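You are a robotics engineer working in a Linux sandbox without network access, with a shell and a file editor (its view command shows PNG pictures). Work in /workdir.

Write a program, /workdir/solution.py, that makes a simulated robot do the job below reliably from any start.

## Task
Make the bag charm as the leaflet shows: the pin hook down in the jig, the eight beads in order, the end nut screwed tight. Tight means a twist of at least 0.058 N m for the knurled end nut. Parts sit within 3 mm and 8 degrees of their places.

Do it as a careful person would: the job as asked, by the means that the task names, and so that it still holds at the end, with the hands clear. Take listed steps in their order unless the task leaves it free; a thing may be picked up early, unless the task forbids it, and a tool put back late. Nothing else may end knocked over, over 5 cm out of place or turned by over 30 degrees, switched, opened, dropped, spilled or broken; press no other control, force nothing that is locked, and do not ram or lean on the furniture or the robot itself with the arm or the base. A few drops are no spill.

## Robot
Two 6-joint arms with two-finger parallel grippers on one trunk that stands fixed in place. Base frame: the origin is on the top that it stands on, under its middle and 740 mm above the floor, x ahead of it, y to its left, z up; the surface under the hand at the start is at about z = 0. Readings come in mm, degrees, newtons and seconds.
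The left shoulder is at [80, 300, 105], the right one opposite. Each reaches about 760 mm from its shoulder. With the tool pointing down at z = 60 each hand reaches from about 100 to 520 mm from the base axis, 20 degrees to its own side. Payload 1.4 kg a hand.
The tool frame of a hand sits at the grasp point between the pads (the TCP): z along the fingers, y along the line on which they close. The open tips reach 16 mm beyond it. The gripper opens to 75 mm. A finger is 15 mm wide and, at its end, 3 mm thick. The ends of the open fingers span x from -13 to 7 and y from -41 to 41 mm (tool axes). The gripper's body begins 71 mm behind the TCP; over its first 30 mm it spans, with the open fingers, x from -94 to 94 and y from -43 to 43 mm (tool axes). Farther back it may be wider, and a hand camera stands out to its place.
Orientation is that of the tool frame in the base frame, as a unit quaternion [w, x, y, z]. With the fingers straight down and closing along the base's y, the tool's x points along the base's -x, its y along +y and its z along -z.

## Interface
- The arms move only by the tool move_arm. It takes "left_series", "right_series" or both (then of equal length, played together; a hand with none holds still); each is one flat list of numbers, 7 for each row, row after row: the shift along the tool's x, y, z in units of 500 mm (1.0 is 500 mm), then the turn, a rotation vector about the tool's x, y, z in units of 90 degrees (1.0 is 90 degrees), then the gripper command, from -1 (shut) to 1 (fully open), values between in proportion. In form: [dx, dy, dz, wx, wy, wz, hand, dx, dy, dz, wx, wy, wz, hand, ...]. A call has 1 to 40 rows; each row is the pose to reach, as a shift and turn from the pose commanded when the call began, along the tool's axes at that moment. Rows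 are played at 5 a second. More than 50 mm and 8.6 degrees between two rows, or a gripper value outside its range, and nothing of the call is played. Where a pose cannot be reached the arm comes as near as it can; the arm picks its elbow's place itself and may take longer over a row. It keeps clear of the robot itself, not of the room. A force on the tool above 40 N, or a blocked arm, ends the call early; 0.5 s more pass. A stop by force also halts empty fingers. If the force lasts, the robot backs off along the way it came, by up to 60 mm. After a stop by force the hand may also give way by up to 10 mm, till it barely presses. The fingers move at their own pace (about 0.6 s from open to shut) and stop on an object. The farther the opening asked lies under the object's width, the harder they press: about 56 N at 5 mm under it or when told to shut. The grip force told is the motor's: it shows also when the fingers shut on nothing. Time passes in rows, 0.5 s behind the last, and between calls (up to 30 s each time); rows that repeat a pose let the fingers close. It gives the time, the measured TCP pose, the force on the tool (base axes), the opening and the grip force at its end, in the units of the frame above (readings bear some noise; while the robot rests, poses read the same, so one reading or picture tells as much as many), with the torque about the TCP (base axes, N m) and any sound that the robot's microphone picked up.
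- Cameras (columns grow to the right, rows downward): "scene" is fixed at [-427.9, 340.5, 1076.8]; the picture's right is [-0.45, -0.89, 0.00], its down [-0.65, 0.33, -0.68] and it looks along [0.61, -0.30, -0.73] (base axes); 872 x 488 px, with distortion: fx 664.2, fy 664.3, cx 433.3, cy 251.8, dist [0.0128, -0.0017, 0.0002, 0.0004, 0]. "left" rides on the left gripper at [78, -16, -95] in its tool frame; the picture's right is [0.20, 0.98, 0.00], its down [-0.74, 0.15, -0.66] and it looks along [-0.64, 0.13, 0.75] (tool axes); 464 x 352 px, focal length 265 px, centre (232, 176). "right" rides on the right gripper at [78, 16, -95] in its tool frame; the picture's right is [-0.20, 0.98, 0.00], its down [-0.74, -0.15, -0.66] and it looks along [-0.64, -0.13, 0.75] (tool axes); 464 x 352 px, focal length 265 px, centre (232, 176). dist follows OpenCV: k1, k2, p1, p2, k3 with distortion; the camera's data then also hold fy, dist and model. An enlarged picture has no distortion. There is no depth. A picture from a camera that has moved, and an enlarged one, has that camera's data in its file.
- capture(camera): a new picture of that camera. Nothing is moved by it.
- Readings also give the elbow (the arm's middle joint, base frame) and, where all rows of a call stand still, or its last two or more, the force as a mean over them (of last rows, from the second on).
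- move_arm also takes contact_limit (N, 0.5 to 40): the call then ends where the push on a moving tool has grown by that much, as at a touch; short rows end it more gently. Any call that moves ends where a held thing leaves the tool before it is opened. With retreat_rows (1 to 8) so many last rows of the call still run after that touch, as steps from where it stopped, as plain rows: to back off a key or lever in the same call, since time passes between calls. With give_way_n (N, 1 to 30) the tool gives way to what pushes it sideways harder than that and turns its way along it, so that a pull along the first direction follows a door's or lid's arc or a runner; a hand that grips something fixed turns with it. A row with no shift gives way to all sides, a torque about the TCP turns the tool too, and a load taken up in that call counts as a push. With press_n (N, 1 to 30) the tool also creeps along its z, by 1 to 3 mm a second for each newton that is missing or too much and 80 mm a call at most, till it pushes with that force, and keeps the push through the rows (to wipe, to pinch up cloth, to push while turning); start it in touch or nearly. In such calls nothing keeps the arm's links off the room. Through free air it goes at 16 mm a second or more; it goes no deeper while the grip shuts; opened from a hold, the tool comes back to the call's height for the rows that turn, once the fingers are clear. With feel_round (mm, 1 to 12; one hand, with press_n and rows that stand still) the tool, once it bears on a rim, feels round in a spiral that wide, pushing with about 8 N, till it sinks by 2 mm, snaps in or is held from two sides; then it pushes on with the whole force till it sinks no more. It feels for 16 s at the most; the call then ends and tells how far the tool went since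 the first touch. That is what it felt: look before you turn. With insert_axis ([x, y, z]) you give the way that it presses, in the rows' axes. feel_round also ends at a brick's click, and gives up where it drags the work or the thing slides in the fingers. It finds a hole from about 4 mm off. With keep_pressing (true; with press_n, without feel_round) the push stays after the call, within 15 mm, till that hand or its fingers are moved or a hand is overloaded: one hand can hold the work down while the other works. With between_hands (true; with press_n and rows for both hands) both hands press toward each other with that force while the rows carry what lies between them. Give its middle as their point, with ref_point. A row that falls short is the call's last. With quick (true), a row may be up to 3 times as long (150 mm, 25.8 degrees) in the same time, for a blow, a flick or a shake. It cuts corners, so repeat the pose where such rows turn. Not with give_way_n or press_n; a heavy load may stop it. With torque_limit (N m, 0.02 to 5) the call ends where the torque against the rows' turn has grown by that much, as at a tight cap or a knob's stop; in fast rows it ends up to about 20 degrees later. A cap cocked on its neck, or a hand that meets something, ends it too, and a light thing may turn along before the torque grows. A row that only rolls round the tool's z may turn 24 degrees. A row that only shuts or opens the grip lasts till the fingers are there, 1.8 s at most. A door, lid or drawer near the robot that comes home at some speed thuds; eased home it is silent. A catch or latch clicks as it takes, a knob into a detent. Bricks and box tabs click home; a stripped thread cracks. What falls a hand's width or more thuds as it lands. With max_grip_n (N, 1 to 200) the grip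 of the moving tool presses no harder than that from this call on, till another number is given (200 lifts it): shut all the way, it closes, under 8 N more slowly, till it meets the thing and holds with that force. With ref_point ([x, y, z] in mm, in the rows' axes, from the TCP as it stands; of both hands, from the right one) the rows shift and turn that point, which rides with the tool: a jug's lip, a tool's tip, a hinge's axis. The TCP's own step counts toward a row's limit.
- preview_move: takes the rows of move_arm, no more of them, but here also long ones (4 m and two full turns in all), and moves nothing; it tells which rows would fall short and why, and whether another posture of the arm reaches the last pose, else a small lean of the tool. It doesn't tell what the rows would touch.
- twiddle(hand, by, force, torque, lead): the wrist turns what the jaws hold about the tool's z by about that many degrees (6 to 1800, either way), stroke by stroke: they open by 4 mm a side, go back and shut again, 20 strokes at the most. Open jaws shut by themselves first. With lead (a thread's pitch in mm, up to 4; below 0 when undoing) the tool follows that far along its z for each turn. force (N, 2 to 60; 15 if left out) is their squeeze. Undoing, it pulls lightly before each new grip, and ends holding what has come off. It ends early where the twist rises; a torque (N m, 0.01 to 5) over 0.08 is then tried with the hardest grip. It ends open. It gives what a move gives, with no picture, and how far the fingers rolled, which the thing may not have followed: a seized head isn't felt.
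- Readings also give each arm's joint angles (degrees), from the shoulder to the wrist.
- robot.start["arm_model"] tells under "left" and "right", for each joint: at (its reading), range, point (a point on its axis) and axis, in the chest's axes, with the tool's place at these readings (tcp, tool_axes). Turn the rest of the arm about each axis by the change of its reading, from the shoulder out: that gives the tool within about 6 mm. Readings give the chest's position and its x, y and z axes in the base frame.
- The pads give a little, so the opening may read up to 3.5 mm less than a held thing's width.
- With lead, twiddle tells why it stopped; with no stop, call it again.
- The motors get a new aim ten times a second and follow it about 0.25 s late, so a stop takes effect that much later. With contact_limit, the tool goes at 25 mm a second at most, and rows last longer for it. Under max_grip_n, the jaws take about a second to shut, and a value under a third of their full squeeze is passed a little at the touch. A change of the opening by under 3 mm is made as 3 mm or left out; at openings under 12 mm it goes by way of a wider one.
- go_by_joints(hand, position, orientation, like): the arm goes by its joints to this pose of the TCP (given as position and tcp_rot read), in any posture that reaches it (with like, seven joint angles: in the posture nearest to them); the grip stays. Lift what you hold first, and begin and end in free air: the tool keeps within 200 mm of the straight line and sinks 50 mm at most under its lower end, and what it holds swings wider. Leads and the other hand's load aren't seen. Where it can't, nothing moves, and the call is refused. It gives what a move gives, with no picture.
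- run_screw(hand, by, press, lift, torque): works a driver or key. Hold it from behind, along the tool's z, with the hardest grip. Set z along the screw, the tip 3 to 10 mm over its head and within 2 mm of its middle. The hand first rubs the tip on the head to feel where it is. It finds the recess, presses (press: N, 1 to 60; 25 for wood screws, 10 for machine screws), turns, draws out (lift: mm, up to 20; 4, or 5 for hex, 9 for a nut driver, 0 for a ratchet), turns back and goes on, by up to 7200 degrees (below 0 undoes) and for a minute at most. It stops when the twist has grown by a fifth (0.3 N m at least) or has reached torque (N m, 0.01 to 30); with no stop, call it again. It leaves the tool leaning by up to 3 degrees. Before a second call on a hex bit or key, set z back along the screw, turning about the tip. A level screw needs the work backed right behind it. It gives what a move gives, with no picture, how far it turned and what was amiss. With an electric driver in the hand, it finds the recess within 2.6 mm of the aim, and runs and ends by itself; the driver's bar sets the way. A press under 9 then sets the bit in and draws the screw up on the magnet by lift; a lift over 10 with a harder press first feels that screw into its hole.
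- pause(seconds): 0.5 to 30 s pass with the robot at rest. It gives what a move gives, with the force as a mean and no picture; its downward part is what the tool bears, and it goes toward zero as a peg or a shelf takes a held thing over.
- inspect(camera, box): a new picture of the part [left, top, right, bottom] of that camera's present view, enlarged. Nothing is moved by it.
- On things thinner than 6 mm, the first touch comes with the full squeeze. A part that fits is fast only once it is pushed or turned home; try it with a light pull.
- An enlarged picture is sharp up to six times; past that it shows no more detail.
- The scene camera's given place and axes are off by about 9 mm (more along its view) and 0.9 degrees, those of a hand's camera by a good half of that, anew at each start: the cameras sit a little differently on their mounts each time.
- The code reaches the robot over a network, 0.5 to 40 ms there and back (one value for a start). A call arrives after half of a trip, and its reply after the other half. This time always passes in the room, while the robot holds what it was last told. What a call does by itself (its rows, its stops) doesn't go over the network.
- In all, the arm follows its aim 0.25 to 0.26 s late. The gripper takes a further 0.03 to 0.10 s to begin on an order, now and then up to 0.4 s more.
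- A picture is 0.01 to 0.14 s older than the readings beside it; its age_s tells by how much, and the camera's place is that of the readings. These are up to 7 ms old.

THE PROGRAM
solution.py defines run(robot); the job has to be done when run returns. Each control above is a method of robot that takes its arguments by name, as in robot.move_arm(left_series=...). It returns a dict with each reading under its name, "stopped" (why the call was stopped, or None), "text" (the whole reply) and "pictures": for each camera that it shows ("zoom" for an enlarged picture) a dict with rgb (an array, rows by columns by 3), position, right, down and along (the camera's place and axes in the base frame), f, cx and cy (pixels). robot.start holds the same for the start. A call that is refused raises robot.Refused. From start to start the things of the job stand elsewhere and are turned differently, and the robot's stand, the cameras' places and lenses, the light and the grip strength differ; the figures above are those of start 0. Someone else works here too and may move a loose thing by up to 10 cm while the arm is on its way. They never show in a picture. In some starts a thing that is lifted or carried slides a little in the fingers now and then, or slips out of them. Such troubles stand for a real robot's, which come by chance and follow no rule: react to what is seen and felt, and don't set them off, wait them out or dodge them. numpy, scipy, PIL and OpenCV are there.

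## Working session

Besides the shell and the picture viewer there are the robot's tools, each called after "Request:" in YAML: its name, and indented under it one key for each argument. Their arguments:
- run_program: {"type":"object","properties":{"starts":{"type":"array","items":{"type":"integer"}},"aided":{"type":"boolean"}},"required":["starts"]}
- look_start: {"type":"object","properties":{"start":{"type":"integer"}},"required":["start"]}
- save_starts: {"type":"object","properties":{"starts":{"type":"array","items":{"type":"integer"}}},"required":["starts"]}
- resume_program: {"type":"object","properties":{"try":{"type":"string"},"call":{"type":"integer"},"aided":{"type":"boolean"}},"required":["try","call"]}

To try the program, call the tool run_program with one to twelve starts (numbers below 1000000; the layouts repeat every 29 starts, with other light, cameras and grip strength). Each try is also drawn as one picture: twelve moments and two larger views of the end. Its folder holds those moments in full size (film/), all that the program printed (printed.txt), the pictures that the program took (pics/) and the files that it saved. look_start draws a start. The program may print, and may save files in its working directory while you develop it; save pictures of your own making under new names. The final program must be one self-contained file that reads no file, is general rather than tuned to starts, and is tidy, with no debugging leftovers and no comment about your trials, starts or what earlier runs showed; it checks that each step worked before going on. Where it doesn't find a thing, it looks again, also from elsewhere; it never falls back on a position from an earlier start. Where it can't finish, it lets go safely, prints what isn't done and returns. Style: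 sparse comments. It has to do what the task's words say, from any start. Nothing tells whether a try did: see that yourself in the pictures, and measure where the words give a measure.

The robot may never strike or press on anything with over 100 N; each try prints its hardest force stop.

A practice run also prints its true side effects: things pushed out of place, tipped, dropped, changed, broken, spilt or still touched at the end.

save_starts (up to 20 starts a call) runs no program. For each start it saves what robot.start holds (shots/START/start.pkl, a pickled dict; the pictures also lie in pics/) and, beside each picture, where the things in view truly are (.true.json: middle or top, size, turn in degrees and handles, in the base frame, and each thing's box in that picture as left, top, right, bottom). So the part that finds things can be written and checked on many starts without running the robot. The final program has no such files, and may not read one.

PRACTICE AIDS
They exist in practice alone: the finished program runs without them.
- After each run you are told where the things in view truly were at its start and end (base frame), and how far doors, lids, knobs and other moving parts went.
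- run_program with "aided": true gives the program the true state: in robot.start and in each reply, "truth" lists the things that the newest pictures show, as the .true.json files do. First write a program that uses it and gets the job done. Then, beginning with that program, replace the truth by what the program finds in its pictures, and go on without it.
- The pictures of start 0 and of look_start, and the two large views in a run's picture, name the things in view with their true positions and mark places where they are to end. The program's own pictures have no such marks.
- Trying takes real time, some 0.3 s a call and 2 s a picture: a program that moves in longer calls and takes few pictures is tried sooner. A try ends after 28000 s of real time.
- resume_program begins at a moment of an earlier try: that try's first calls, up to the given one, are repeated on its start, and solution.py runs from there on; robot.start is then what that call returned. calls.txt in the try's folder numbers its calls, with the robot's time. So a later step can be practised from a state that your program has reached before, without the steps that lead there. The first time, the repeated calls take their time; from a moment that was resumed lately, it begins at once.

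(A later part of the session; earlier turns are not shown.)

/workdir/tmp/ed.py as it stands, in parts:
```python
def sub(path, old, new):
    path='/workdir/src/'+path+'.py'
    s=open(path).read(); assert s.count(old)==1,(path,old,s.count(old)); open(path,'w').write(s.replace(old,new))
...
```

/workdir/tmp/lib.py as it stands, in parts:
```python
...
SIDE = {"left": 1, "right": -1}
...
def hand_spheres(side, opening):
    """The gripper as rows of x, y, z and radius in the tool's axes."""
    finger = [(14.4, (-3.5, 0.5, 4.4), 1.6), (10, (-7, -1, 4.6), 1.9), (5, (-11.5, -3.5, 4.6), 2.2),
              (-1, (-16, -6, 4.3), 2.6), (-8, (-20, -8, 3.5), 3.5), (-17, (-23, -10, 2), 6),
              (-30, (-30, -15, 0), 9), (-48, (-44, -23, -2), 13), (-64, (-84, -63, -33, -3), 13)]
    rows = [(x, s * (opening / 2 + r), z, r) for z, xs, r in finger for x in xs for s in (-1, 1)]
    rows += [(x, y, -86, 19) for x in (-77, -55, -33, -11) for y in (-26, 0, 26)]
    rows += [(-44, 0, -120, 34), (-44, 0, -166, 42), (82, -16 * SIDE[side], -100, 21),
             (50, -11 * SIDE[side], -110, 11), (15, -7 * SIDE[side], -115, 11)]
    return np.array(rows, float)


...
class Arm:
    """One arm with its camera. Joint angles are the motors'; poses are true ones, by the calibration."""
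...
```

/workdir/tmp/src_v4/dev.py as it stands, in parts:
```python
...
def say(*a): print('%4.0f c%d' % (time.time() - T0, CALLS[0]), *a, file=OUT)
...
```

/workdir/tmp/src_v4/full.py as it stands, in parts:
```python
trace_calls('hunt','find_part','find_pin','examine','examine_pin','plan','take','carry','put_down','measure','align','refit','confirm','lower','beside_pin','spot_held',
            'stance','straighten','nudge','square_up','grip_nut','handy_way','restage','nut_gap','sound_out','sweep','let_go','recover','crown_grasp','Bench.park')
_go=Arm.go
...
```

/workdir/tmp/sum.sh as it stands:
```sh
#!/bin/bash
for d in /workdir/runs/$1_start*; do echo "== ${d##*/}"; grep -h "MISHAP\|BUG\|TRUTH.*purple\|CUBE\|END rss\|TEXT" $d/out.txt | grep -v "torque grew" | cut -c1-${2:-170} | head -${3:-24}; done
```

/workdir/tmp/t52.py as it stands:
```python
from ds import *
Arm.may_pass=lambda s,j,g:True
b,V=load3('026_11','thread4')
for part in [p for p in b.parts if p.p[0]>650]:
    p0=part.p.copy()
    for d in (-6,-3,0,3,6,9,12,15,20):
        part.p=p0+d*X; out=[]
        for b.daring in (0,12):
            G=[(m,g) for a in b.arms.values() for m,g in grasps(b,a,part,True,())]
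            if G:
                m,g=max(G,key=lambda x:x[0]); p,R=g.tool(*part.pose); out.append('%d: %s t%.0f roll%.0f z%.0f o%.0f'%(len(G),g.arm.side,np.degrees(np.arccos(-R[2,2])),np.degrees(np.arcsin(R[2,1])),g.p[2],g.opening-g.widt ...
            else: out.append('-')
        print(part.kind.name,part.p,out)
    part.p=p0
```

```bash
cd /workdir && PYTHONPATH=tmp python - <<'E'
from ed import *
sub('world','(82, -16 * SIDE[side], -100, 21)','(85, -17 * SIDE[side], -104, 17)')
E
./build.sh tmp/lib.py && cd tmp && OMP_NUM_THREADS=1 python t52.py; cd ..; sed -i "s/'stance','straighten'/'permitted','stance','straighten'/" src/full.py; cat >> src/full.py <<'E'
_twist=Arm.twist
def logged_twist(self,n):
    t=_twist(self,n); say('      MEAN %.2f (%d)'%(t,n)); return t
Arm.twist=logged_twist
E
./build.sh solution.py src/dev.py src/full.py && python -c "import ast;ast.parse(open('solution.py').read())"
```

```text
orange [688.6   41.96  11.5 ] ['67: left t50 roll-8 z12 o16', '67: left t50 roll-8 z12 o16']
orange [691.6   41.96  11.5 ] ['37: left t50 roll-8 z12 o16', '37: left t50 roll-8 z12 o16']
orange [694.6   41.96  11.5 ] ['14: left t51 roll-19 z15 o9', '14: left t51 roll-19 z15 o9']
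orange [697.6   41.96  11.5 ] ['9: left t51 roll-19 z15 o9', '9: left t51 roll-19 z15 o9']
orange [700.6   41.96  11.5 ] ['3: left t51 roll-19 z15 o9', '3: left t51 roll-19 z15 o9']
orange [703.6   41.96  11.5 ] ['2: left t51 roll-19 z15 o9', '2: left t51 roll-19 z15 o9']
orange [706.6   41.96  11.5 ] ['-', '-']
orange [709.6   41.96  11.5 ] ['-', '-']
orange [714.6   41.96  11.5 ] ['-', '-']
white [717.43 -35.81  10.26] ['45: right t51 roll8 z14 o16', '45: right t51 roll8 z14 o16']
white [720.43 -35.81  10.26] ['22: right t53 roll12 z14 o16', '22: right t53 roll12 z14 o16']
white [723.43 -35.81  10.26] ['7: right t53 roll12 z14 o16', '7: right t53 roll12 z14 o16']
white [726.43 -35.81  10.26] ['1: right t55 roll20 z15 o5', '1: right t55 roll20 z15 o5']
white [729.43 -35.81  10.26] ['-', '-']
white [732.43 -35.81  10.26] ['-', '-']
white [735.43 -35.81  10.26] ['-', '-']
white [738.43 -35.81  10.26] ['-', '-']
white [743.43 -35.81  10.26] ['-', '-']
```

Request:
run_program:
  starts: [5,15,11,19,8,26]
  aided: true

```text
start 5: the program ran to its end; ended at 709 s after 549 calls; force stops 0; side effects: none; picture: runs/028_start5/film.png
truly, at the start (base frame, mm): charm pin middle [430.0, -129.0, 22.0], turned 5.0 degrees; gold disc bead middle [126.0, 272.0, 5.0], turned 5.0 degrees; teal barrel bead middle [142.0, 105.0, 10.0], turned 15.0 degrees; white round bead middle [99.0, -86.0, 9.0], turned 12.0 degrees; large orange bead middle [354.0, 90.0, 12.0], turned 102.0 degrees; white round bead middle [441.0, 193.0, 9.0], turned -86.0 degrees; purple cube bead middle [126.0, 206.0, 9.0], turned 173.0 degrees; teal barrel bead middle [416.0, 369.0, 8.0], turned -160.0 degrees; gold disc bead middle [466.0, 84.0, 5.0], turned -43.0 degrees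; knurled end nut middle [182.0, 62.0, 8.0], turned 160.0 degrees; bead board middle [331.0, 329.0, 8.0], turned -89.0 degrees; green cube bead middle [360.0, 384.0, 19.0], turned -89.0 degrees; black barrel bead middle [301.0, 329.0, 20.0], turned -89.0 degrees; pin rest middle [431.0, -132.0, 13.0], turned -85.0 degrees; pink round bead middle [335.0, -90.0, 19.0], turned -90.0 degrees; bead board middle [305.0, -90.0, 8.0], turned -90.0 degrees
truly, at the end (base frame, mm): charm pin middle [280.0, 100.0, 93.0], turned 90.0 degrees; gold disc bead middle [126.0, 272.0, 5.0], turned 5.0 degrees; teal barrel bead middle [280.0, 100.0, 56.0], turned 113.0 degrees; white round bead middle [280.0, 100.0, 116.0], turned 129.0 degrees; large orange bead middle [280.0, 101.0, 95.0], turned 131.0 degrees; white round bead middle [281.0, 100.0, 75.0], turned 177.0 degrees; purple cube bead middle [281.0, 100.0, 133.0], turned -89.0 degrees; teal barrel bead middle [280.0, 101.0, 152.0], turned 88.0 degrees; gold disc bead middle [281.0, 100.0, 41.0], turned -122.0 degrees; knurled end nut middle [182.0, 62.0, 8.0], turned 160.0 degrees; black barrel bead middle [301.0, 329.0, 20.0], turned -89.0 degrees; green cube bead middle [360.0, 384.0, 19.0], turned -89.0 degrees; bead board middle [331.0, 329.0, 8.0], turned -89.0 degrees; bead board middle [305.0, -90.0, 8.0], turned -90.0 degrees
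Not done: the gold bead, setting the nut on, screwing the nut tight ('left_position').

start 15: the program ran to its end; ended at 1005 s after 812 calls; force stops 0; side effects: none; picture: runs/028_start15/film.png
truly, at the start (base frame, mm): charm pin middle [453.0, 4.0, 22.0], turned 3.0 degrees; gold disc bead middle [439.0, 362.0, 5.0], turned -137.0 degrees; teal barrel bead middle [339.0, 196.0, 10.0], turned -154.0 degrees; white round bead middle [401.0, 223.0, 9.0], turned -136.0 degrees; white round bead middle [136.0, 205.0, 9.0], turned -152.0 degrees; purple cube bead middle [486.0, 241.0, 9.0], turned -97.0 degrees; teal barrel bead middle [183.0, 152.0, 10.0], turned -109.0 degrees; gold disc bead middle [467.0, 123.0, 5.0], turned -52.0 degrees; knurled end nut middle [163.0, -93.0, 7.0], turned 138.0 degrees; bead board middle [305.0, 340.0, 8.0], turned -90.0 degrees; green cube bead middle [335.0, 395.0, 19.0], turned -90.0 degrees; black barrel bead middle [275.0, 340.0, 20.0], turned -90.0 degrees; leaflet middle [648.0, 218.0, 133.0], turned -89.0 degrees; pink round bead middle [282.0, -40.0, 19.0], turned -111.0 degrees; pin rest middle [454.0, 1.0, 13.0], turned -87.0 degrees; bead board middle [254.0, -30.0, 8.0], turned -111.0 degrees
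truly, at the end (base frame, mm): charm pin middle [280.0, 150.0, 93.0], turned 92.0 degrees; gold disc bead middle [281.0, 150.0, 166.0], turned -112.0 degrees; teal barrel bead middle [281.0, 150.0, 152.0], turned -103.0 degrees; white round bead middle [280.0, 150.0, 75.0], turned -98.0 degrees; large orange bead middle [281.0, 150.0, 95.0], turned -170.0 degrees; white round bead middle [280.0, 150.0, 116.0], turned 128.0 degrees; purple cube bead middle [281.0, 150.0, 133.0], turned -90.0 degrees; teal barrel bead middle [280.0, 150.0, 56.0], turned -142.0 degrees; gold disc bead middle [280.0, 149.0, 41.0], turned -136.0 degrees; knurled end nut middle [280.0, 150.0, 178.0], turned -175.0 degrees; black barrel bead middle [275.0, 340.0, 20.0], turned -90.0 degrees; green cube bead middle [335.0, 395.0, 19.0], turned -90.0 degrees; bead board middle [305.0, 340.0, 8.0], turned -90.0 degrees
The charm is made.

start 11: the program ran to its end; ended at 1460 s after 1078 calls; force stops 0; side effects: none; picture: runs/028_start11/film.png
truly, at the start (base frame, mm): charm pin middle [546.0, 113.0, 22.0], turned 79.0 degrees; gold disc bead middle [269.0, 100.0, 5.0], turned 39.0 degrees; teal barrel bead middle [312.0, -113.0, 10.0], turned -106.0 degrees; white round bead middle [6.0, -94.0, 9.0], turned -153.0 degrees; large orange bead middle [692.0, 38.0, 12.0], turned 165.0 degrees; white round bead middle [695.0, -63.0, 9.0], turned 175.0 degrees; purple cube bead middle [338.0, 91.0, 9.0], turned -41.0 degrees; teal barrel bead middle [407.0, 94.0, 10.0], turned 12.0 degrees; gold disc bead middle [286.0, -14.0, 7.0], turned 142.0 degrees; knurled end nut middle [437.0, -85.0, 8.0], turned -79.0 degrees; leaflet middle [439.0, 336.0, 133.0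], turned -16.0 degrees; pin rest middle [550.0, 112.0, 13.0], turned -11.0 degrees; pink round bead middle [540.0, 35.0, 19.0], turned 0.0 degrees; bead board middle [540.0, 5.0, 8.0], turned 0.0 degrees; bead board middle [160.0, 5.0, 8.0], turned 0.0 degrees; black barrel bead middle [160.0, -25.0, 20.0], turned 0.0 degrees
truly, at the end (base frame, mm): charm pin middle [350.0, -20.0, 93.0], turned 2.0 degrees; gold disc bead middle [350.0, -20.0, 41.0], turned 91.0 degrees; teal barrel bead middle [351.0, -20.0, 152.0], turned -62.0 degrees; large orange bead middle [351.0, -19.0, 95.0], turned 33.0 degrees; white round bead middle [350.0, -20.0, 116.0], turned -103.0 degrees; purple cube bead middle [350.0, -19.0, 133.0], turned -2.0 degrees; teal barrel bead middle [350.0, -20.0, 56.0], turned -56.0 degrees; gold disc bead middle [350.0, -19.0, 166.0], turned -84.0 degrees; knurled end nut middle [350.0, -20.0, 178.0], turned 103.0 degrees; leaflet middle [439.0, 336.0, 133.0], turned -16.0 degrees; green cube bead middle [105.0, 35.0, 19.0], turned 0.0 degrees; sealed bead jar middle [-40.0, 430.0, 40.0], turned 9.0 degrees; bead board middle [160.0, 5.0, 8.0], turned 0.0 degrees; black barrel bead middle [160.0, -25.0, 20.0], turned 0.0 degrees; pin rest middle [550.0, 111.0, 13.0], turned -12.0 degrees; pink round bead middle [540.0, 35.0, 19.0], turned 0.0 degrees
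The charm is made.

start 19: the program ran to its end; ended at 1059 s after 834 calls; force stops 0; side effects: none; picture: runs/028_start19/film.png
truly, at the start (base frame, mm): charm pin middle [458.0, -8.0, 22.0], turned -26.0 degrees; gold disc bead middle [417.0, 142.0, 5.0], turned -83.0 degrees; teal barrel bead middle [345.0, 132.0, 10.0], turned 42.0 degrees; white round bead middle [272.0, 424.0, 9.0], turned -66.0 degrees; large orange bead middle [172.0, 82.0, 12.0], turned 92.0 degrees; white round bead middle [224.0, 68.0, 9.0], turned -126.0 degrees; purple cube bead middle [218.0, 212.0, 9.0], turned 168.0 degrees; teal barrel bead middle [350.0, 72.0, 10.0], turned 52.0 degrees; gold disc bead middle [93.0, -177.0, 5.0], turned 106.0 degrees; knurled end nut middle [191.0, -4.0, 8.0], turned 94.0 degrees; green cube bead middle [353.0, 319.0, 19.0], turned -117.0 degrees; bead board middle [301.0, 284.0, 8.0], turned -117.0 degrees; black barrel bead middle [275.0, 298.0, 20.0], turned -117.0 degrees; pink round bead middle [335.0, -90.0, 19.0], turned -90.0 degrees; bead board middle [305.0, -90.0, 8.0], turned -90.0 degrees; leaflet middle [650.0, 139.0, 133.0], turned -94.0 degrees
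truly, at the end (base frame, mm): gold disc bead middle [280.0, 100.0, 41.0], turned -151.0 degrees; teal barrel bead middle [280.0, 100.0, 56.0], turned 95.0 degrees; white round bead middle [280.0, 101.0, 116.0], turned -80.0 degrees; large orange bead middle [280.0, 101.0, 95.0], turned 85.0 degrees; white round bead middle [280.0, 100.0, 75.0], turned -165.0 degrees; purple cube bead middle [280.0, 101.0, 133.0], turned 179.0 degrees; teal barrel bead middle [280.0, 101.0, 152.0], turned 115.0 degrees; gold disc bead middle [280.0, 101.0, 166.0], turned -163.0 degrees; knurled end nut middle [280.0, 101.0, 178.0], turned 164.0 degrees; black barrel bead middle [275.0, 298.0, 20.0], turned -117.0 degrees; bead board middle [301.0, 284.0, 8.0], turned -117.0 degrees; green cube bead middle [353.0, 319.0, 19.0], turned -117.0 degrees; bead board middle [305.0, -90.0, 8.0], turned -90.0 degrees; pink round bead middle [335.0, -90.0, 19.0], turned -90.0 degrees
The charm is made.

start 8: the program ran to its end; ended at 208 s after 216 calls; force stops 0; side effects: none; picture: runs/028_start8/film.png
truly, at the start (base frame, mm): charm pin middle [328.0, -303.0, 22.0], turned 0.0 degrees; gold disc bead middle [304.0, -134.0, 5.0], turned 22.0 degrees; teal barrel bead middle [251.0, -154.0, 10.0], turned -70.0 degrees; white round bead middle [389.0, 20.0, 9.0], turned -146.0 degrees; large orange bead middle [91.0, -158.0, 12.0], turned 115.0 degrees; white round bead middle [101.0, -88.0, 9.0], turned -111.0 degrees; purple cube bead middle [90.0, -44.0, 9.0], turned 175.0 degrees; teal barrel bead middle [107.0, 33.0, 10.0], turned -175.0 degrees; gold disc bead middle [366.0, -118.0, 5.0], turned 90.0 degrees; knurled end nut middle [22.0, -197.0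, 8.0], turned 11.0 degrees; pin rest middle [329.0, -306.0, 13.0], turned -90.0 degrees; leaflet middle [550.0, -214.0, 133.0], turned -94.0 degrees; pink round bead middle [235.0, -290.0, 19.0], turned -90.0 degrees; bead board middle [205.0, -290.0, 8.0], turned -90.0 degrees; sealed bead jar middle [630.0, 290.0, 40.0], turned -81.0 degrees; green cube bead middle [235.0, 145.0, 19.0], turned -90.0 degrees
truly, at the end (base frame, mm): charm pin middle [180.0, -100.0, 93.0], turned 90.0 degrees; gold disc bead middle [304.0, -134.0, 5.0], turned 22.0 degrees; teal barrel bead middle [251.0, -154.0, 10.0], turned -70.0 degrees; large orange bead middle [91.0, -158.0, 12.0], turned 115.0 degrees; white round bead middle [101.0, -88.0, 9.0], turned -111.0 degrees; purple cube bead middle [90.0, -44.0, 9.0], turned 175.0 degrees; teal barrel bead middle [107.0, 33.0, 10.0], turned -175.0 degrees; gold disc bead middle [366.0, -118.0, 5.0], turned 90.0 degrees; knurled end nut middle [22.0, -197.0, 8.0], turned 11.0 degrees; pink round bead middle [235.0, -290.0, 19.0], turned -90.0 degrees; bead board middle [205.0, -290.0, 8.0], turned -90.0 degrees; pin rest middle [329.0, -306.0, 13.0], turned -90.0 degrees; green cube bead middle [235.0, 145.0, 19.0], turned -90.0 degrees; bead board middle [205.0, 90.0, 8.0], turned -90.0 degrees
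A hand could not be drawn back: the arm did not get to a pose
A hand could not be drawn back: the arm did not get to a pose
Not done: the gold bead, the teal bead, the white bead, the orange bead, the white bead, the purple bead, the teal bead, the gold bead, setting the nut on, screwing the nut tight (the arm did not get to a pose).

start 26: the program ran to its end; ended at 950 s after 734 calls; force stops 0; side effects: none; picture: runs/028_start26/film.png
truly, at the start (base frame, mm): charm pin middle [455.0, -217.0, 22.0], turned 21.0 degrees; gold disc bead middle [205.0, 202.0, 5.0], turned 47.0 degrees; teal barrel bead middle [218.0, 10.0, 10.0], turned -47.0 degrees; white round bead middle [406.0, 14.0, 9.0], turned -140.0 degrees; white round bead middle [177.0, -61.0, 9.0], turned -65.0 degrees; purple cube bead middle [335.0, 59.0, 9.0], turned -32.0 degrees; teal barrel bead middle [448.0, -15.0, 10.0], turned 121.0 degrees; gold disc bead middle [194.0, -178.0, 5.0], turned 177.0 degrees; knurled end nut middle [371.0, -304.0, 7.0], turned -1.0 degrees; green cube bead middle [335.0, 245.0, 19.0], turned -90.0 degrees; pin rest middle [457.0, -220.0, 13.0], turned -69.0 degrees; bead board middle [314.0, -209.0, 8.0], turned -87.0 degrees; bead board middle [305.0, 190.0, 8.0], turned -90.0 degrees; black barrel bead middle [275.0, 190.0, 20.0], turned -90.0 degrees; leaflet middle [620.0, 87.0, 133.0], turned -88.0 degrees; sealed bead jar middle [730.0, 390.0, 40.0], turned -81.0 degrees
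truly, at the end (base frame, mm): gold disc bead middle [280.0, 0.0, 42.0], turned -5.0 degrees; teal barrel bead middle [280.0, 0.0, 152.0], turned -75.0 degrees; white round bead middle [280.0, 0.0, 75.0], turned -45.0 degrees; large orange bead middle [279.0, 0.0, 95.0], turned -28.0 degrees; white round bead middle [280.0, 0.0, 116.0], turned 22.0 degrees; purple cube bead middle [280.0, 0.0, 133.0], turned -89.0 degrees; teal barrel bead middle [280.0, 0.0, 56.0], turned -152.0 degrees; gold disc bead middle [280.0, 0.0, 166.0], turned -110.0 degrees; knurled end nut middle [280.0, 1.0, 178.0], turned 148.0 degrees; green cube bead middle [335.0, 245.0, 19.0], turned -90.0 degrees; black barrel bead middle [275.0, 190.0, 20.0], turned -90.0 degrees; bead board middle [314.0, -209.0, 8.0], turned -87.0 degrees; pink round bead middle [344.0, -207.0, 19.0], turned -87.0 degrees; bead board middle [305.0, 190.0, 8.0], turned -90.0 degrees; pin rest middle [457.0, -220.0, 13.0], turned -69.0 degrees
The charm is made.
```

```bash
cd /workdir; tmp/sum.sh 028 200 14
```

```text
== 028_start11
 282 c146    TEXT move_arm left hand out of reach, approached as far as the arm can: row 38 (row 38: the arm can't take that pose from this posture; short by 14.0 mm and 2.0 degrees)
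 282 c146 MISHAP stand_pin the arm did not get to a pose
 290 c147    TEXT move_arm left hand out of reach, approached as far as the arm can: row 5 (row 5: joint 4 at its end (1 is at the shoulder); short by 8.0 mm and 3.0 degrees)
 290 c147 MISHAP traced the arm did not get to a pose
 382 c177 MISHAP stand_pin the pin part is not where it was
 443 c204 MISHAP stand_pin the pin part is not where it was
 464 c213 MISHAP stand_pin the pin part is not where it was
 499 c231 MISHAP stand_pin the pin part is not where it was
1220 c676 TRUTH charm [350 -20  93] y1 t0 | purple [349 -19 133] y2 t0
1290 c731 TRUTH charm [350 -20  93] y1 t0 | purple [349 -19 133] y2 t0
1398 c795 TRUTH charm [350 -20  93] y1 t0 | purple [349 -19 133] y2 t0
1494 c849 TRUTH charm [350 -20  93] y-1 t0 | purple [349 -19 133] y0 t0 | knurled [350 -20 182] y173 t0
2434 c1060 TRUTH charm [350 -20  93] y-1 t0 | purple [350 -19 133] y-30 t0 | knurled [349 -20 178] y75 t0
2494 c1078 END rss 434.812 cpu 255.529587074
== 028_start15
 686 c388    TEXT move_arm left hand out of reach, approached as far as the arm can: row 29 (row 29: joint 6 at its end (1 is at the shoulder); short by 10.0 mm and 4.0 degrees)
 686 c388 MISHAP thread the arm did not get to a pose
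 689 c389    TEXT move_arm left hand out of reach, approached as far as the arm can: row 11 (row 11: joint 4 at its end (1 is at the shoulder); short by 24.0 mm and 7.0 degrees)
 689 c389 MISHAP traced the arm did not get to a pose
 795 c467 TRUTH charm [280 150  93] y90 t0 | purple [279 151 133] y-88 t0
 862 c505 TRUTH charm [280 150  93] y90 t0 | purple [279 151 133] y-88 t0
 908 c545 TRUTH charm [280 150  93] y90 t0 | purple [279 151 133] y-88 t0
1017 c606 TRUTH charm [280 150  93] y89 t0 | purple [280 151 133] y-87 t0 | knurled [280 150 182] y-148 t0
1740 c776 TRUTH charm [280 151  93] y88 t1 | purple [281 152 133] y-95 t1 | knurled [280 153 178] y-180 t1
1794 c812 END rss 381.484 cpu 151.162299775
== 028_start19
 811 c477 TRUTH charm [280 100  93] y-90 t0 | purple [280 100 133] y-178 t0
 874 c518 TRUTH charm [280 100  93] y-90 t0 | purple [280 100 133] y-178 t0
 887 c528    TEXT move_arm left hand out of reach, approached as far as the arm can: row 2 (row 2: the arm would meet the robot's body; short by 4.0 mm and 0.0 degrees)
 887 c528 MISHAP thread the arm did not get to a pose
 897 c536 TRUTH charm [280 100  93] y-90 t0 | purple [280 100 133] y-178 t0
 956 c574 TRUTH charm [280 100  93] y-90 t0 | purple [280 100 133] y-178 t0
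1064 c625 TRUTH charm [280 100  93] y-91 t0 | purple [280 100 133] y-179 t0 | knurled [280 100 182] y118 t0
1831 c800 TRUTH charm [280 101  93] y-92 t0 | purple [280 101 133] y175 t0 | knurled [280 101 178] y160 t0
1891 c834 END rss 331.3 cpu 182.042429234
== 028_start26
 709 c426 TRUTH charm [280   0  93] y90 t0 | purple [280   0 133] y-88 t0
 772 c463 TRUTH charm [280   0  93] y90 t0 | purple [280   0 133] y-88 t0
 837 c502 TRUTH charm [280   0  93] y90 t0 | purple [280   0 133] y-88 t0
 935 c542 TRUTH charm [280   0  93] y89 t0 | purple [280   0 133] y-89 t0 | knurled [280   0 182] y108 t0
1710 c715 TRUTH charm [280   0  93] y88 t0 | purple [280   0 133] y-93 t0 | knurled [280   0 178] y145 t0
1744 c734 END rss 354.472 cpu 105.294106406
== 028_start5
 691 c414 TRUTH charm [280 100  93] y90 t0 | purple [281  99 133] y-89 t0
 761 c452 TRUTH charm [280 100  93] y90 t0 | purple [281 100 133] y-89 t0
 782 c459    TEXT preview_move left hand would fall short: row 8, 9 (row 8: the arm would meet the robot's body; short by 9.0 mm and 0.0 degrees; another posture of the arm reaches the last pose)
 782 c459    permitted(grasp(left hp[-1.5  0.  14. ] axis[ 0.57  0.   -0.82] open34)) TROUBLE BUG Traceback (most recent call last):
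 782 c459   plan(gold@[123.7 273.9   4.5] z[ 0. -0.  1.]) TROUBLE BUG .daring or permitted(grasp)):
 782 c459  restage(gold@[123.7 273.9   4.5] z[ 0. -0.  1.]) TROUBLE BUG .daring or permitted(grasp)):
 782 c459 MISHAP BUG lution.py", line 2467, in restage
 788 c465 TRUTH charm [280 100  93] y90 t0 | purple [281 100 133] y-89 t0
 809 c470    TEXT preview_move left hand would fall short: row 8, 9 (row 8: the arm would meet the robot's body; short by 6.0 mm and 0.0 degrees; another posture of the arm reaches the last pose)
 809 c470    permitted(grasp(left hp[-1.5  0.  14. ] axis[ 0.57  0.   -0.82] open34)) TROUBLE BUG Traceback (most recent call last):
 809 c470   plan(gold@[124.4 273.3   4.5] z[ 0. -0.  1.]) TROUBLE BUG .daring or permitted(grasp)):
 809 c470  restage(gold@[124.4 273.3   4.5] z[ 0. -0.  1.]) TROUBLE BUG .daring or permitted(grasp)):
 809 c470 MISHAP BUG lution.py", line 2467, in restage
 815 c476 TRUTH charm [280 100  93] y90 t0 | purple [281 100 133] y-89 t0
== 028_start8
 354 c201    TEXT move_arm right hand out of reach, approached as far as the arm can: row 4 (row 4: the arm would meet the robot's body; short by 9.0 mm and 0.0 degrees)
 354 c201 MISHAP stand_pin the arm did not get to a pose
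 355 c203    TEXT move_arm right hand out of reach, approached as far as the arm can: row 1 (row 1: the arm would meet the robot's body; short by 3.0 mm and 0.0 degrees)
 355 c203 MISHAP traced the arm did not get to a pose
 356 c204    TEXT move_arm right hand out of reach, approached as far as the arm can: row 1 (row 1: the arm would meet the robot's body; short by 4.0 mm and 0.0 degrees)
 356 c204 MISHAP traced the arm did not get to a pose
 357 c205    TEXT move_arm right hand out of reach, approached as far as the arm can: row 1 (row 1: the arm would meet the robot's body; short by 4.0 mm and 0.0 degrees)
 357 c205 MISHAP traced the arm did not get to a pose
 357 c206    TEXT move_arm right hand out of reach, approached as far as the arm can: row 1 (row 1: the arm would meet the robot's body; short by 4.0 mm and 0.0 degrees)
 357 c206 MISHAP traced the arm did not get to a pose
 358 c207    TEXT move_arm right hand out of reach, approached as far as the arm can: row 1 (row 1: the arm would meet the robot's body; short by 4.0 mm and 0.0 degrees)
 358 c207 MISHAP traced the arm did not get to a pose
 359 c208    TEXT move_arm right hand out of reach, approached as far as the arm can: row 1 (row 1: the arm would meet the robot's body; short by 4.0 mm and 0.0 degrees)
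 359 c208 MISHAP traced the arm did not get to a pose
```

```bash
cd /workdir && wc -l src/*.py && cat src/arm.py && cat src/dev.py src/full.py
```

```text
   185 src/arm.py
   125 src/calib.py
   105 src/dev.py
    37 src/devlib.py
    48 src/exp1.py
    29 src/exp10.py
    39 src/exp11.py
    32 src/exp12.py
    26 src/exp13.py
    14 src/exp14.py
    23 src/exp2.py
    37 src/exp3.py
    24 src/exp4.py
    26 src/exp5.py
    24 src/exp6.py
    16 src/exp7.py
    25 src/exp8.py
    38 src/exp9.py
   282 src/find.py
    39 src/full.py
   657 src/job.py
   156 src/kin.py
    91 src/kin0.py
   236 src/plan.py
   300 src/scene.py
   317 src/shapes.py
   127 src/survey.py
   272 src/vision.py
    85 src/world.py
  3415 total


# -------------------------------------------------------------------- arms

def picture_axes(picture):
    axes = np.array([picture["right"], picture["down"], picture["along"]], float).T
    return Rotation.from_matrix(axes).as_matrix()


class Arm:
    """One arm with its camera. Joint angles are the motors'; poses are true ones, by the calibration."""

    # joint offsets, sag per N m, camera shift and turn, shift and tilt of the arm's foot, wrist play
    USUAL = np.r_[np.array([0, 0.4, 0, 0, 0, 0, 0, 0.03, 0.08, 0.2, 0.6, 0]) * DEG, np.zeros(6), 2.7, 0, 0,
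                  np.array([0, -0.9, 0.3]) * DEG]
    SPREAD = np.r_[np.array([1, 0.7, 0.7, 2.8, 1.8, 3, 0.001, 0.06, 0.1, 0.4, 0.6, 0.3]) * DEG, 3.5, 3.5, 9.0,
                   [0.5 * DEG] * 3, 3.5, 3.0, 3.0, np.array([0.35, 0.4, 0.2]) * DEG]

    def __init__(self, robot, side):
        self.robot, self.side = robot, side
        self.errors = self.USUAL.copy()
        self.reading = robot.start
        self.aim = self.read_pose()
        self.grip, self.load, self.refused = self.opening, np.zeros((0, 4)), []
        picture = robot.start["pictures"][side]
        p, R = self.aim
        self.mount = R.T @ (picture["position"] - p), R.T @ picture_axes(picture)

    @property
    def opening(self):
        return self.reading[self.side + "_opening"]

    def read_pose(self):
        w, *xyz = self.reading[self.side + "_tcp_rot"]
        return np.array(self.reading[self.side + "_position"]), Rotation.from_quat(xyz + [w]).as_matrix()

    @property
    def joints(self):
        return ik(self.side, *self.read_pose())[0]

    @property
    def aimed_joints(self):
        return ik(self.side, *self.aim)[0]

    @property
    def pose(self):
        return self.pose_at(self.joints)

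    @property
    def aimed_pose(self):
        return self.pose_at(self.aimed_joints)

    def joint_error(self, q, errors):
        load = gravity_load(self.side, q)
        return errors[:6] + errors[6:12] * load + np.eye(6)[4] * errors[23] * np.tanh(load / 0.1)

    def foot(self, errors):
        place, tilt = shoulder(self.side) * [1, 1, 0], turn([*errors[21:23], 0])
        return place + errors[18:21] + 235 * errors[3] * X - tilt @ place, tilt

    def links(self, q, errors=None):
        errors = self.errors if errors is None else errors
        points, R = chain(self.side, q + self.joint_error(q, errors))
        shift, tilt = self.foot(errors)
        return shift + points @ tilt.T, tilt @ R

    def pose_at(self, q, errors=None):
        points, R = self.links(q, errors)
        return points[..., 4, :], R

    def reach(self, p, R):
        """Joint angles for a pose, and the room that the motors have left there in degrees."""
        shift, tilt = self.foot(self.errors)
        bent, room = ik(self.side, (p - shift) @ tilt, tilt.T @ R)
        q = bent - self.joint_error(bent - self.joint_error(bent - self.errors[:6], self.errors), self.errors)
        return q, np.minimum(joint_room(q), room + 3)

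    def spheres(self, q, opening):
        return arm_spheres(*self.links(q), np.r_[hand_spheres(self.side, opening), self.load])

    def camera_in_tool(self, errors=None):
        errors = self.errors if errors is None else errors
        return self.mount[0] + self.mount[1] @ errors[12:15], self.mount[1] @ turn(errors[15:18])

    def camera_pose(self, q, errors=None):
        p, R = self.pose_at(q, errors)
        shift, axes = self.camera_in_tool(errors)
        return p + R @ shift, R @ axes

    def picture_joints(self, picture):
        R = picture_axes(picture) @ self.mount[1].T
        return ik(self.side, picture["position"] - R @ self.mount[0], R)[0]

    def rows(self, joints, grip):
        (p, R), (points, axes) = self.aim, fk(self.side, joints)
        rows = np.c_[(points - p) @ R / 500, rotvec(R.T @ axes) / (np.pi / 2),
                     np.full(len(joints), np.clip(grip / 37.5 - 1, -1, 1))]
        return {self.side + "_series": rows.ravel().tolist()}

    def may_pass(self, joints, grip):
        """Whether the robot's own guard lets the arm take all of these joint angles."""
        lead = np.linspace(self.aimed_joints, joints[0], 8)[1:-1]
        text = self.robot.preview_move(**self.rows(np.r_[lead, joints], grip))["text"]
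        short = re.search(r"fall short: row ([\d, ]+)", text)
        return not short or int(short[1].split(",")[-1]) <= len(lead)

    def play(self, joints, grip=None, **options):
        """Plays joint angles as rows."""
        self.grip = self.grip if grip is None else grip
        for first in range(0, len(joints), 40):
            part = joints[first:first + 40]
            self.reading = self.robot.move_arm(**self.rows(part, self.grip), **options)
            self.aim, why, text = fk(self.side, part[-1]), self.reading["stopped"], self.reading["text"]
            if why or (self.strayed(2.5) and "out of reach" in text):
                self.refused.append(part[-1])
                self.aim = self.read_pose()
                raise Trouble(why or "the arm did not get to a pose")

    def strayed(self, by):
        p, R = self.read_pose()
        return norm(p - self.aim[0]) + 150 * norm(rotvec(R.T @ self.aim[1])) > by

    def pace(self, joints, step):
        """Rows along a finely sampled way: even steps, eased at both ends."""
        points, axes = fk(self.side, joints)
        turns = norm(rotvec(np.swapaxes(axes[:-1], 1, 2) @ axes[1:]))
        cost = np.maximum(norm(np.diff(points, axis=0)) / step, turns / min(7.5 * DEG, step * 0.5 * DEG))
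        cost = np.r_[0, np.cumsum(cost + 1e-9)]
        count = int(np.ceil(cost[-1])) + 1
        speed = np.ones(count)
        speed[[0, -1]] = 0.5
        at = np.cumsum(speed) / speed.sum() * cost[-1]
        return np.stack([np.interp(at, cost, j) for j in joints.T], 1)

    def follow(self, corners, step=36.0, grip=None):
        corners = [self.aimed_joints] + list(corners)
        fine = np.concatenate([np.linspace(a, b, 40) for a, b in zip(corners, corners[1:])])
        self.play(self.pace(fine, step), grip)
        if self.strayed(10):
            self.aim = self.read_pose()

    def way_to(self, p, R):
        """The joint angles along a straight way of the aim; None if it leaves the arm's reach."""
        p0, R0 = self.aimed_pose
        share = np.linspace(0, 1, 30)[:, None]
        joints, room = self.reach(p0 + share * (p - p0), R0 @ turn(share * rotvec(R0.T @ R)))
        return None if room.min() < min(0, room[0] - 0.5) else joints

    def line(self, p, R, step=12.0):
        joints = self.way_to(p, R)
        if joints is None:
            raise Trouble("a pose is out of reach")
        self.play(self.pace(joints, step))

    def shift(self, by, swing=(0, 0, 0), step=12.0):
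        p, R = self.aimed_pose
        self.line(p + by, turn(swing) @ R, step)

    def back_off(self, by):
        """Draws the hand back along its fingers, or as nearly so as the joints allow."""
        p, R = self.aimed_pose
        for length, slant in itertools.product((by, by / 2), (0, 0.4, -0.4, 1, -1, 2.5)):
            way = length * unit(slant * np.sign(R[2, 0]) * R[:, 0] - R[:, 2])
            if way[2] > -1 and self.way_to(p + way, R) is not None:
                return self.shift(way)

    def go(self, p, R, tolerance=0.7, tries=3, step=12.0):
        """Moves straight until the pose that is read is the given one."""
        start = self.aimed_pose
        for _ in range(tries):
            self.shift(p - self.pose[0], rotvec(R @ self.pose[1].T), step)
            if self.strayed(30) or "leant on" in self.reading["text"]:
                self.refused.append(self.aimed_joints)
                self.line(*start)
                raise Trouble("the arm is blocked")
            if norm(p - self.pose[0]) < tolerance:
                return

    def set_grip(self, opening, **options):
        self.play(np.array([self.aimed_joints] * 2), opening, **options)

    def twist(self, count):
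        """The torque on the tool about the vertical, as a mean of so many readings."""
        readings = [self.reading] + [self.robot.pause(seconds=0.5) for _ in range(count - 1)]
        return np.mean([reading[self.side + "_torque"][2] for reading in readings])


# ---- development helpers
import pickle, time, traceback, base64, zlib, sys, os
np.set_printoptions(precision=2, suppress=True, linewidth=200)
LOG = []
OUT = open('out.txt', 'w', buffering=1)
T0 = time.time()
CALLS = [0]
def say(*a): print('%4.0f c%d' % (time.time() - T0, CALLS[0]), *a, file=OUT)
def caller(skip=('make_view', 'logged_view', 'zoom', 'close_up', 'capture', '<listcomp>', '<genexpr>', 'caller')):
    f = sys._getframe(1)
    while f.f_code.co_name in skip: f = f.f_back
    return f.f_code.co_name
_make_view = Bench.make_view
def logged_view(self, camera, picture):
    v = _make_view(self, camera, picture); tag = caller()
    v.entry = dict(tag=tag, side=v.camera.side, png=cv2.imencode('.jpg' if tag == 'gather_views' else '.png', v.rgb)[1], f=v.f, centre=v.centre, joints=v.joints, table=v.table, call=CALLS[0],
                   hands=[(a.side, q, o) for a, q, o in v.hands], marks={}, n=len(LOG))
    LOG.append(v.entry); return v
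Bench.make_view = logged_view
def mark(views, shape, fit):
    for v in views:
        if hasattr(v, 'entry'):
            uv = seen_edges(v, shape, fit.pose)[1]; old = v.entry['marks'].get(id(shape))
            if old is None or len(views) > 1 or fit.evidence >= old[2]: v.entry['marks'][id(shape)] = (uv.astype(np.float32), fit.score, fit.evidence if len(views) == 1 else 1e9)
_fit = Fit.__init__
def logged_fit(self, views, shape, *a, **k):
    _fit(self, views, shape, *a, **k); mark(views, shape, self)
Fit.__init__ = logged_fit
def state(b):
    return dict(errors=[c.errors for c in b.cameras], leaflet=b.leaflet, doubt=b.leaflet_doubt, boards=b.boards, jig=b.jig, rest=b.rest, more=dict(clutter=b.clutter, tight=b.tight), tables=b.tables,
                parts=[(p.kind.name, p.p, p.R) for p in b.parts], flags=[{k: v for k, v in vars(p).items() if k not in ('kind', 'p', 'R')} for p in b.parts],
                pin=None if b.pin is None else b.pin.pose, pinflags=None if b.pin is None else {k: v for k, v in vars(b.pin).items() if k not in ('kind', 'p', 'R')},
                arms={s: (a.aim, a.grip, a.reading and {k: v for k, v in a.reading.items() if k not in ('pictures', 'truth')}) for s, a in b.arms.items()}, call=CALLS[0])
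POINTS = []
def checkpoint(b, name): POINTS.append((name, pickle.loads(pickle.dumps(state(b))))); say('checkpoint', name)
def dump(b, **k):
    pickle.dump(dict(log=LOG, start={k: v for k, v in b.robot.start.items() if k != 'truth'}, state=state(b), points=POINTS, **k), open('log.pkl', 'wb'))
TRUTH = []
class Proxy:
    def __init__(self, robot, start=None):
        self.real, self.start, self.Refused = robot, start or robot.start, robot.Refused
    def __getattr__(self, name):
        def call(**k):
            CALLS[0] += 1
            r = getattr(self.real, name)(**k)
            if r.get('truth'): TRUTH[:] = r['truth']
            odd = [l for l in r.get('text', '').split('\n') if l.strip() and not l.startswith(('time', 'left_', 'right_', 'chest', 'left joints', 'right joints'))]
            if odd and name not in ('inspect', 'capture'):
                say('   TEXT', name, ' | '.join(odd)[:500])
                if 'reach' in r['text'] or 'leant' in r['text']: say('     AT', [(s, r[s + '_position'], r[s + '_tcp_rot']) for s in SIDE])
            return r
        return call
def brief(x):
    if isinstance(x, Part): return '%s@%s z%s' % (x.kind.name if x.kind else 'pin', x.p.round(1), x.R[:, 2].round(2))
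    if isinstance(x, Kind): return x.name
    if isinstance(x, Arm): return x.side
    if isinstance(x, Fit): return 'fit(%s z%s s%.2f e%.0f sh%.2f)' % (x.p.round(1), x.R[:, 2].round(2), x.score, x.evidence, x.shown)
    if isinstance(x, View): return 'v%d' % x.entry['n'] if hasattr(x, 'entry') else 'view'
    if isinstance(x, np.ndarray): return str(x.round(2)) if x.size < 8 else 'arr'
    if isinstance(x, (str, bool, int, type(None))): return str(x)
    if isinstance(x, float): return '%.2f' % x
    if isinstance(x, (list, tuple)): return '(' + ','.join(map(brief, x[:4])) + ')' if len(x) < 5 else '[%d]' % len(x)
    if type(x).__name__ == 'Grasp': return 'grasp(%s hp%s axis%s open%.0f)' % (x.arm.side, x.p.round(1), x.R[:, 2].round(2), x.opening)
    return ''
DEPTH = [0]
def trace_calls(*names):
    def wrap_(fn):
        def traced(*a, **k):
            DEPTH[0] += 1; pad = ' ' * DEPTH[0]; head = fn.__name__ + '(' + ' '.join(filter(None, map(brief, a))) + ')'
            try: r = fn(*a, **k); say(pad + head, '->', brief(r)); return r
            except Trouble as e: say(pad + head, 'TROUBLE', e); raise
            except Exception as e: say(pad + head, 'TROUBLE BUG', traceback.format_exc()[-900:]); raise
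            finally: DEPTH[0] -= 1
        return traced
    for n in names:
        if '.' in n: c, m = n.split('.'); setattr(globals()[c], m, wrap_(getattr(globals()[c], m)))
        else: globals()[n] = wrap_(globals()[n])
STRAYS = []
_play = Arm.play
def logged_play(self, joints, *a, **k):
    why = _play(self, joints, *a, **k); p, R = self.read_pose()
    off, ang = norm(p - self.aim[0]), norm(rotvec(R.T @ self.aim[1])) / DEG
    if (off > 8 or ang > 2.5) and STRAYS.append(0) is None and len(STRAYS) < 12: say('   STRAYED %s %.1f mm %.1f deg rows %d' % (self.side, off, ang, len(joints)), self.joints / DEG, self.aimed_joints / DEG)
    return why
Arm.play = logged_play
def restore(b, S):
    for c, e in zip(b.cameras, S['errors']): c.errors = e
    b.leaflet, b.leaflet_doubt, b.boards, b.jig, b.rest, b.tables = [S[k] for k in ('leaflet', 'doubt', 'boards', 'jig', 'rest', 'tables')]
    b.parts = [Part(KINDS[k], (p, R)) for k, p, R in S['parts']]
    for p, f in zip(b.parts, S['flags']): vars(p).update(f)
    b.pin = None if S['pin'] is None else Pin(S['pin'])
    if b.pin: vars(b.pin).update(S['pinflags'])
    for s, a in b.arms.items(): a.aim, a.grip, a.reading = S['arms'][s]
    vars(b).update(S.get('more', {}))
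def dev_bench(robot):
    if 'RESUME' not in globals(): return Bench(Proxy(robot))
    D = pickle.loads(zlib.decompress(base64.b64decode(RESUME)))
    for p in D['start']['pictures'].values(): p['rgb'] = np.zeros(p['rgb'], np.uint8)
    b = Bench(Proxy(robot, D['start'])); restore(b, D['state']); CALLS[0] = D['state']['call']
    for a in b.arms.values():
        a.reading = robot.start if 'left_position' in robot.start else a.reading
        if a.strayed(6): a.aim = a.read_pose()
    return b
trace_calls('hunt','find_part','find_pin','examine','examine_pin','plan','take','carry','put_down','measure','align','refit','confirm','lower','beside_pin','spot_held',
            'permitted','stance','straighten','nudge','square_up','grip_nut','handy_way','restage','nut_gap','sound_out','sweep','let_go','recover','crown_grasp','Bench.park')
_go=Arm.go
def logged_go(self,p,R=None,**k):
    r=_go(self,p,R,**k); say('      go',self.side,p.round(1),'err',(self.pose[0]-p).round(1),'F',self.reading[self.side+'_force'],'open',self.opening); return r
Arm.go=logged_go
def say_truth(b):
    if not TRUTH or b.jig is None: return
    b.robot.capture(camera='scene')
    say('TRUTH',' | '.join('%s %s y%.0f t%.0f'%(t['name'].split()[0],np.array(t['centre'],int),t['yaw'],t['tilt']) for t in sorted(TRUTH,key=lambda t:t['centre'][2]) if norm((t['centre']-b.jig[0])[:2])<25 and t['name'].split()[0] in('charm','purple','knurled')))
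def stepped(fn):
    def step(b,*a):
        say('STEP',fn.__name__,*map(brief,a))
        try: fn(b,*a)
        except Trouble as e: say('MISHAP',fn.__name__,e); raise
        except Exception as e: say('MISHAP BUG',traceback.format_exc()[-1200:]); raise
        finally: dump(b)
        if fn.__name__=='take_stock': say('jig',b.jig[0],bearing(b.jig[1][:,0])/DEG,'rest',b.rest and b.rest[0],' '.join(map(brief,b.parts)))
        say_truth(b); checkpoint(b,'%s%d'%(fn.__name__,len(b.charm())))
    return step
for n in ('take_stock','stand_pin','thread','start_nut','screw','recover'): globals()[n]=stepped(globals()[n])
_set_grip=Arm.set_grip
def logged_grip(self,o,**k):
    tw=lambda: self.reading[self.side+'_torque'][2]
    before=tw(); r=_set_grip(self,o,**k)
    if sys._getframe(1).f_code.co_name=='screw': say('      TWIST %.2f -> %.2f'%(before,tw()),' '.join('%s%.0f'%(t['name'][0],t['yaw']) for t in TRUTH if t['name'].split()[0] in('charm','purple','knurled')))
    if o==0: say('      shut',self.side,k.get('max_grip_n'),'->',self.opening)
    return r
Arm.set_grip=logged_grip
def run(robot):
    b=dev_bench(robot)
    try: finish(b)
    except Exception as e: say(traceback.format_exc()); print('FAILED',e)
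    import resource; say('END rss',resource.getrusage(0).ru_maxrss/1e3,'cpu',time.process_time())
    dump(b)
_twist=Arm.twist
def logged_twist(self,n):
    t=_twist(self,n); say('      MEAN %.2f (%d)'%(t,n)); return t
Arm.twist=logged_twist
```

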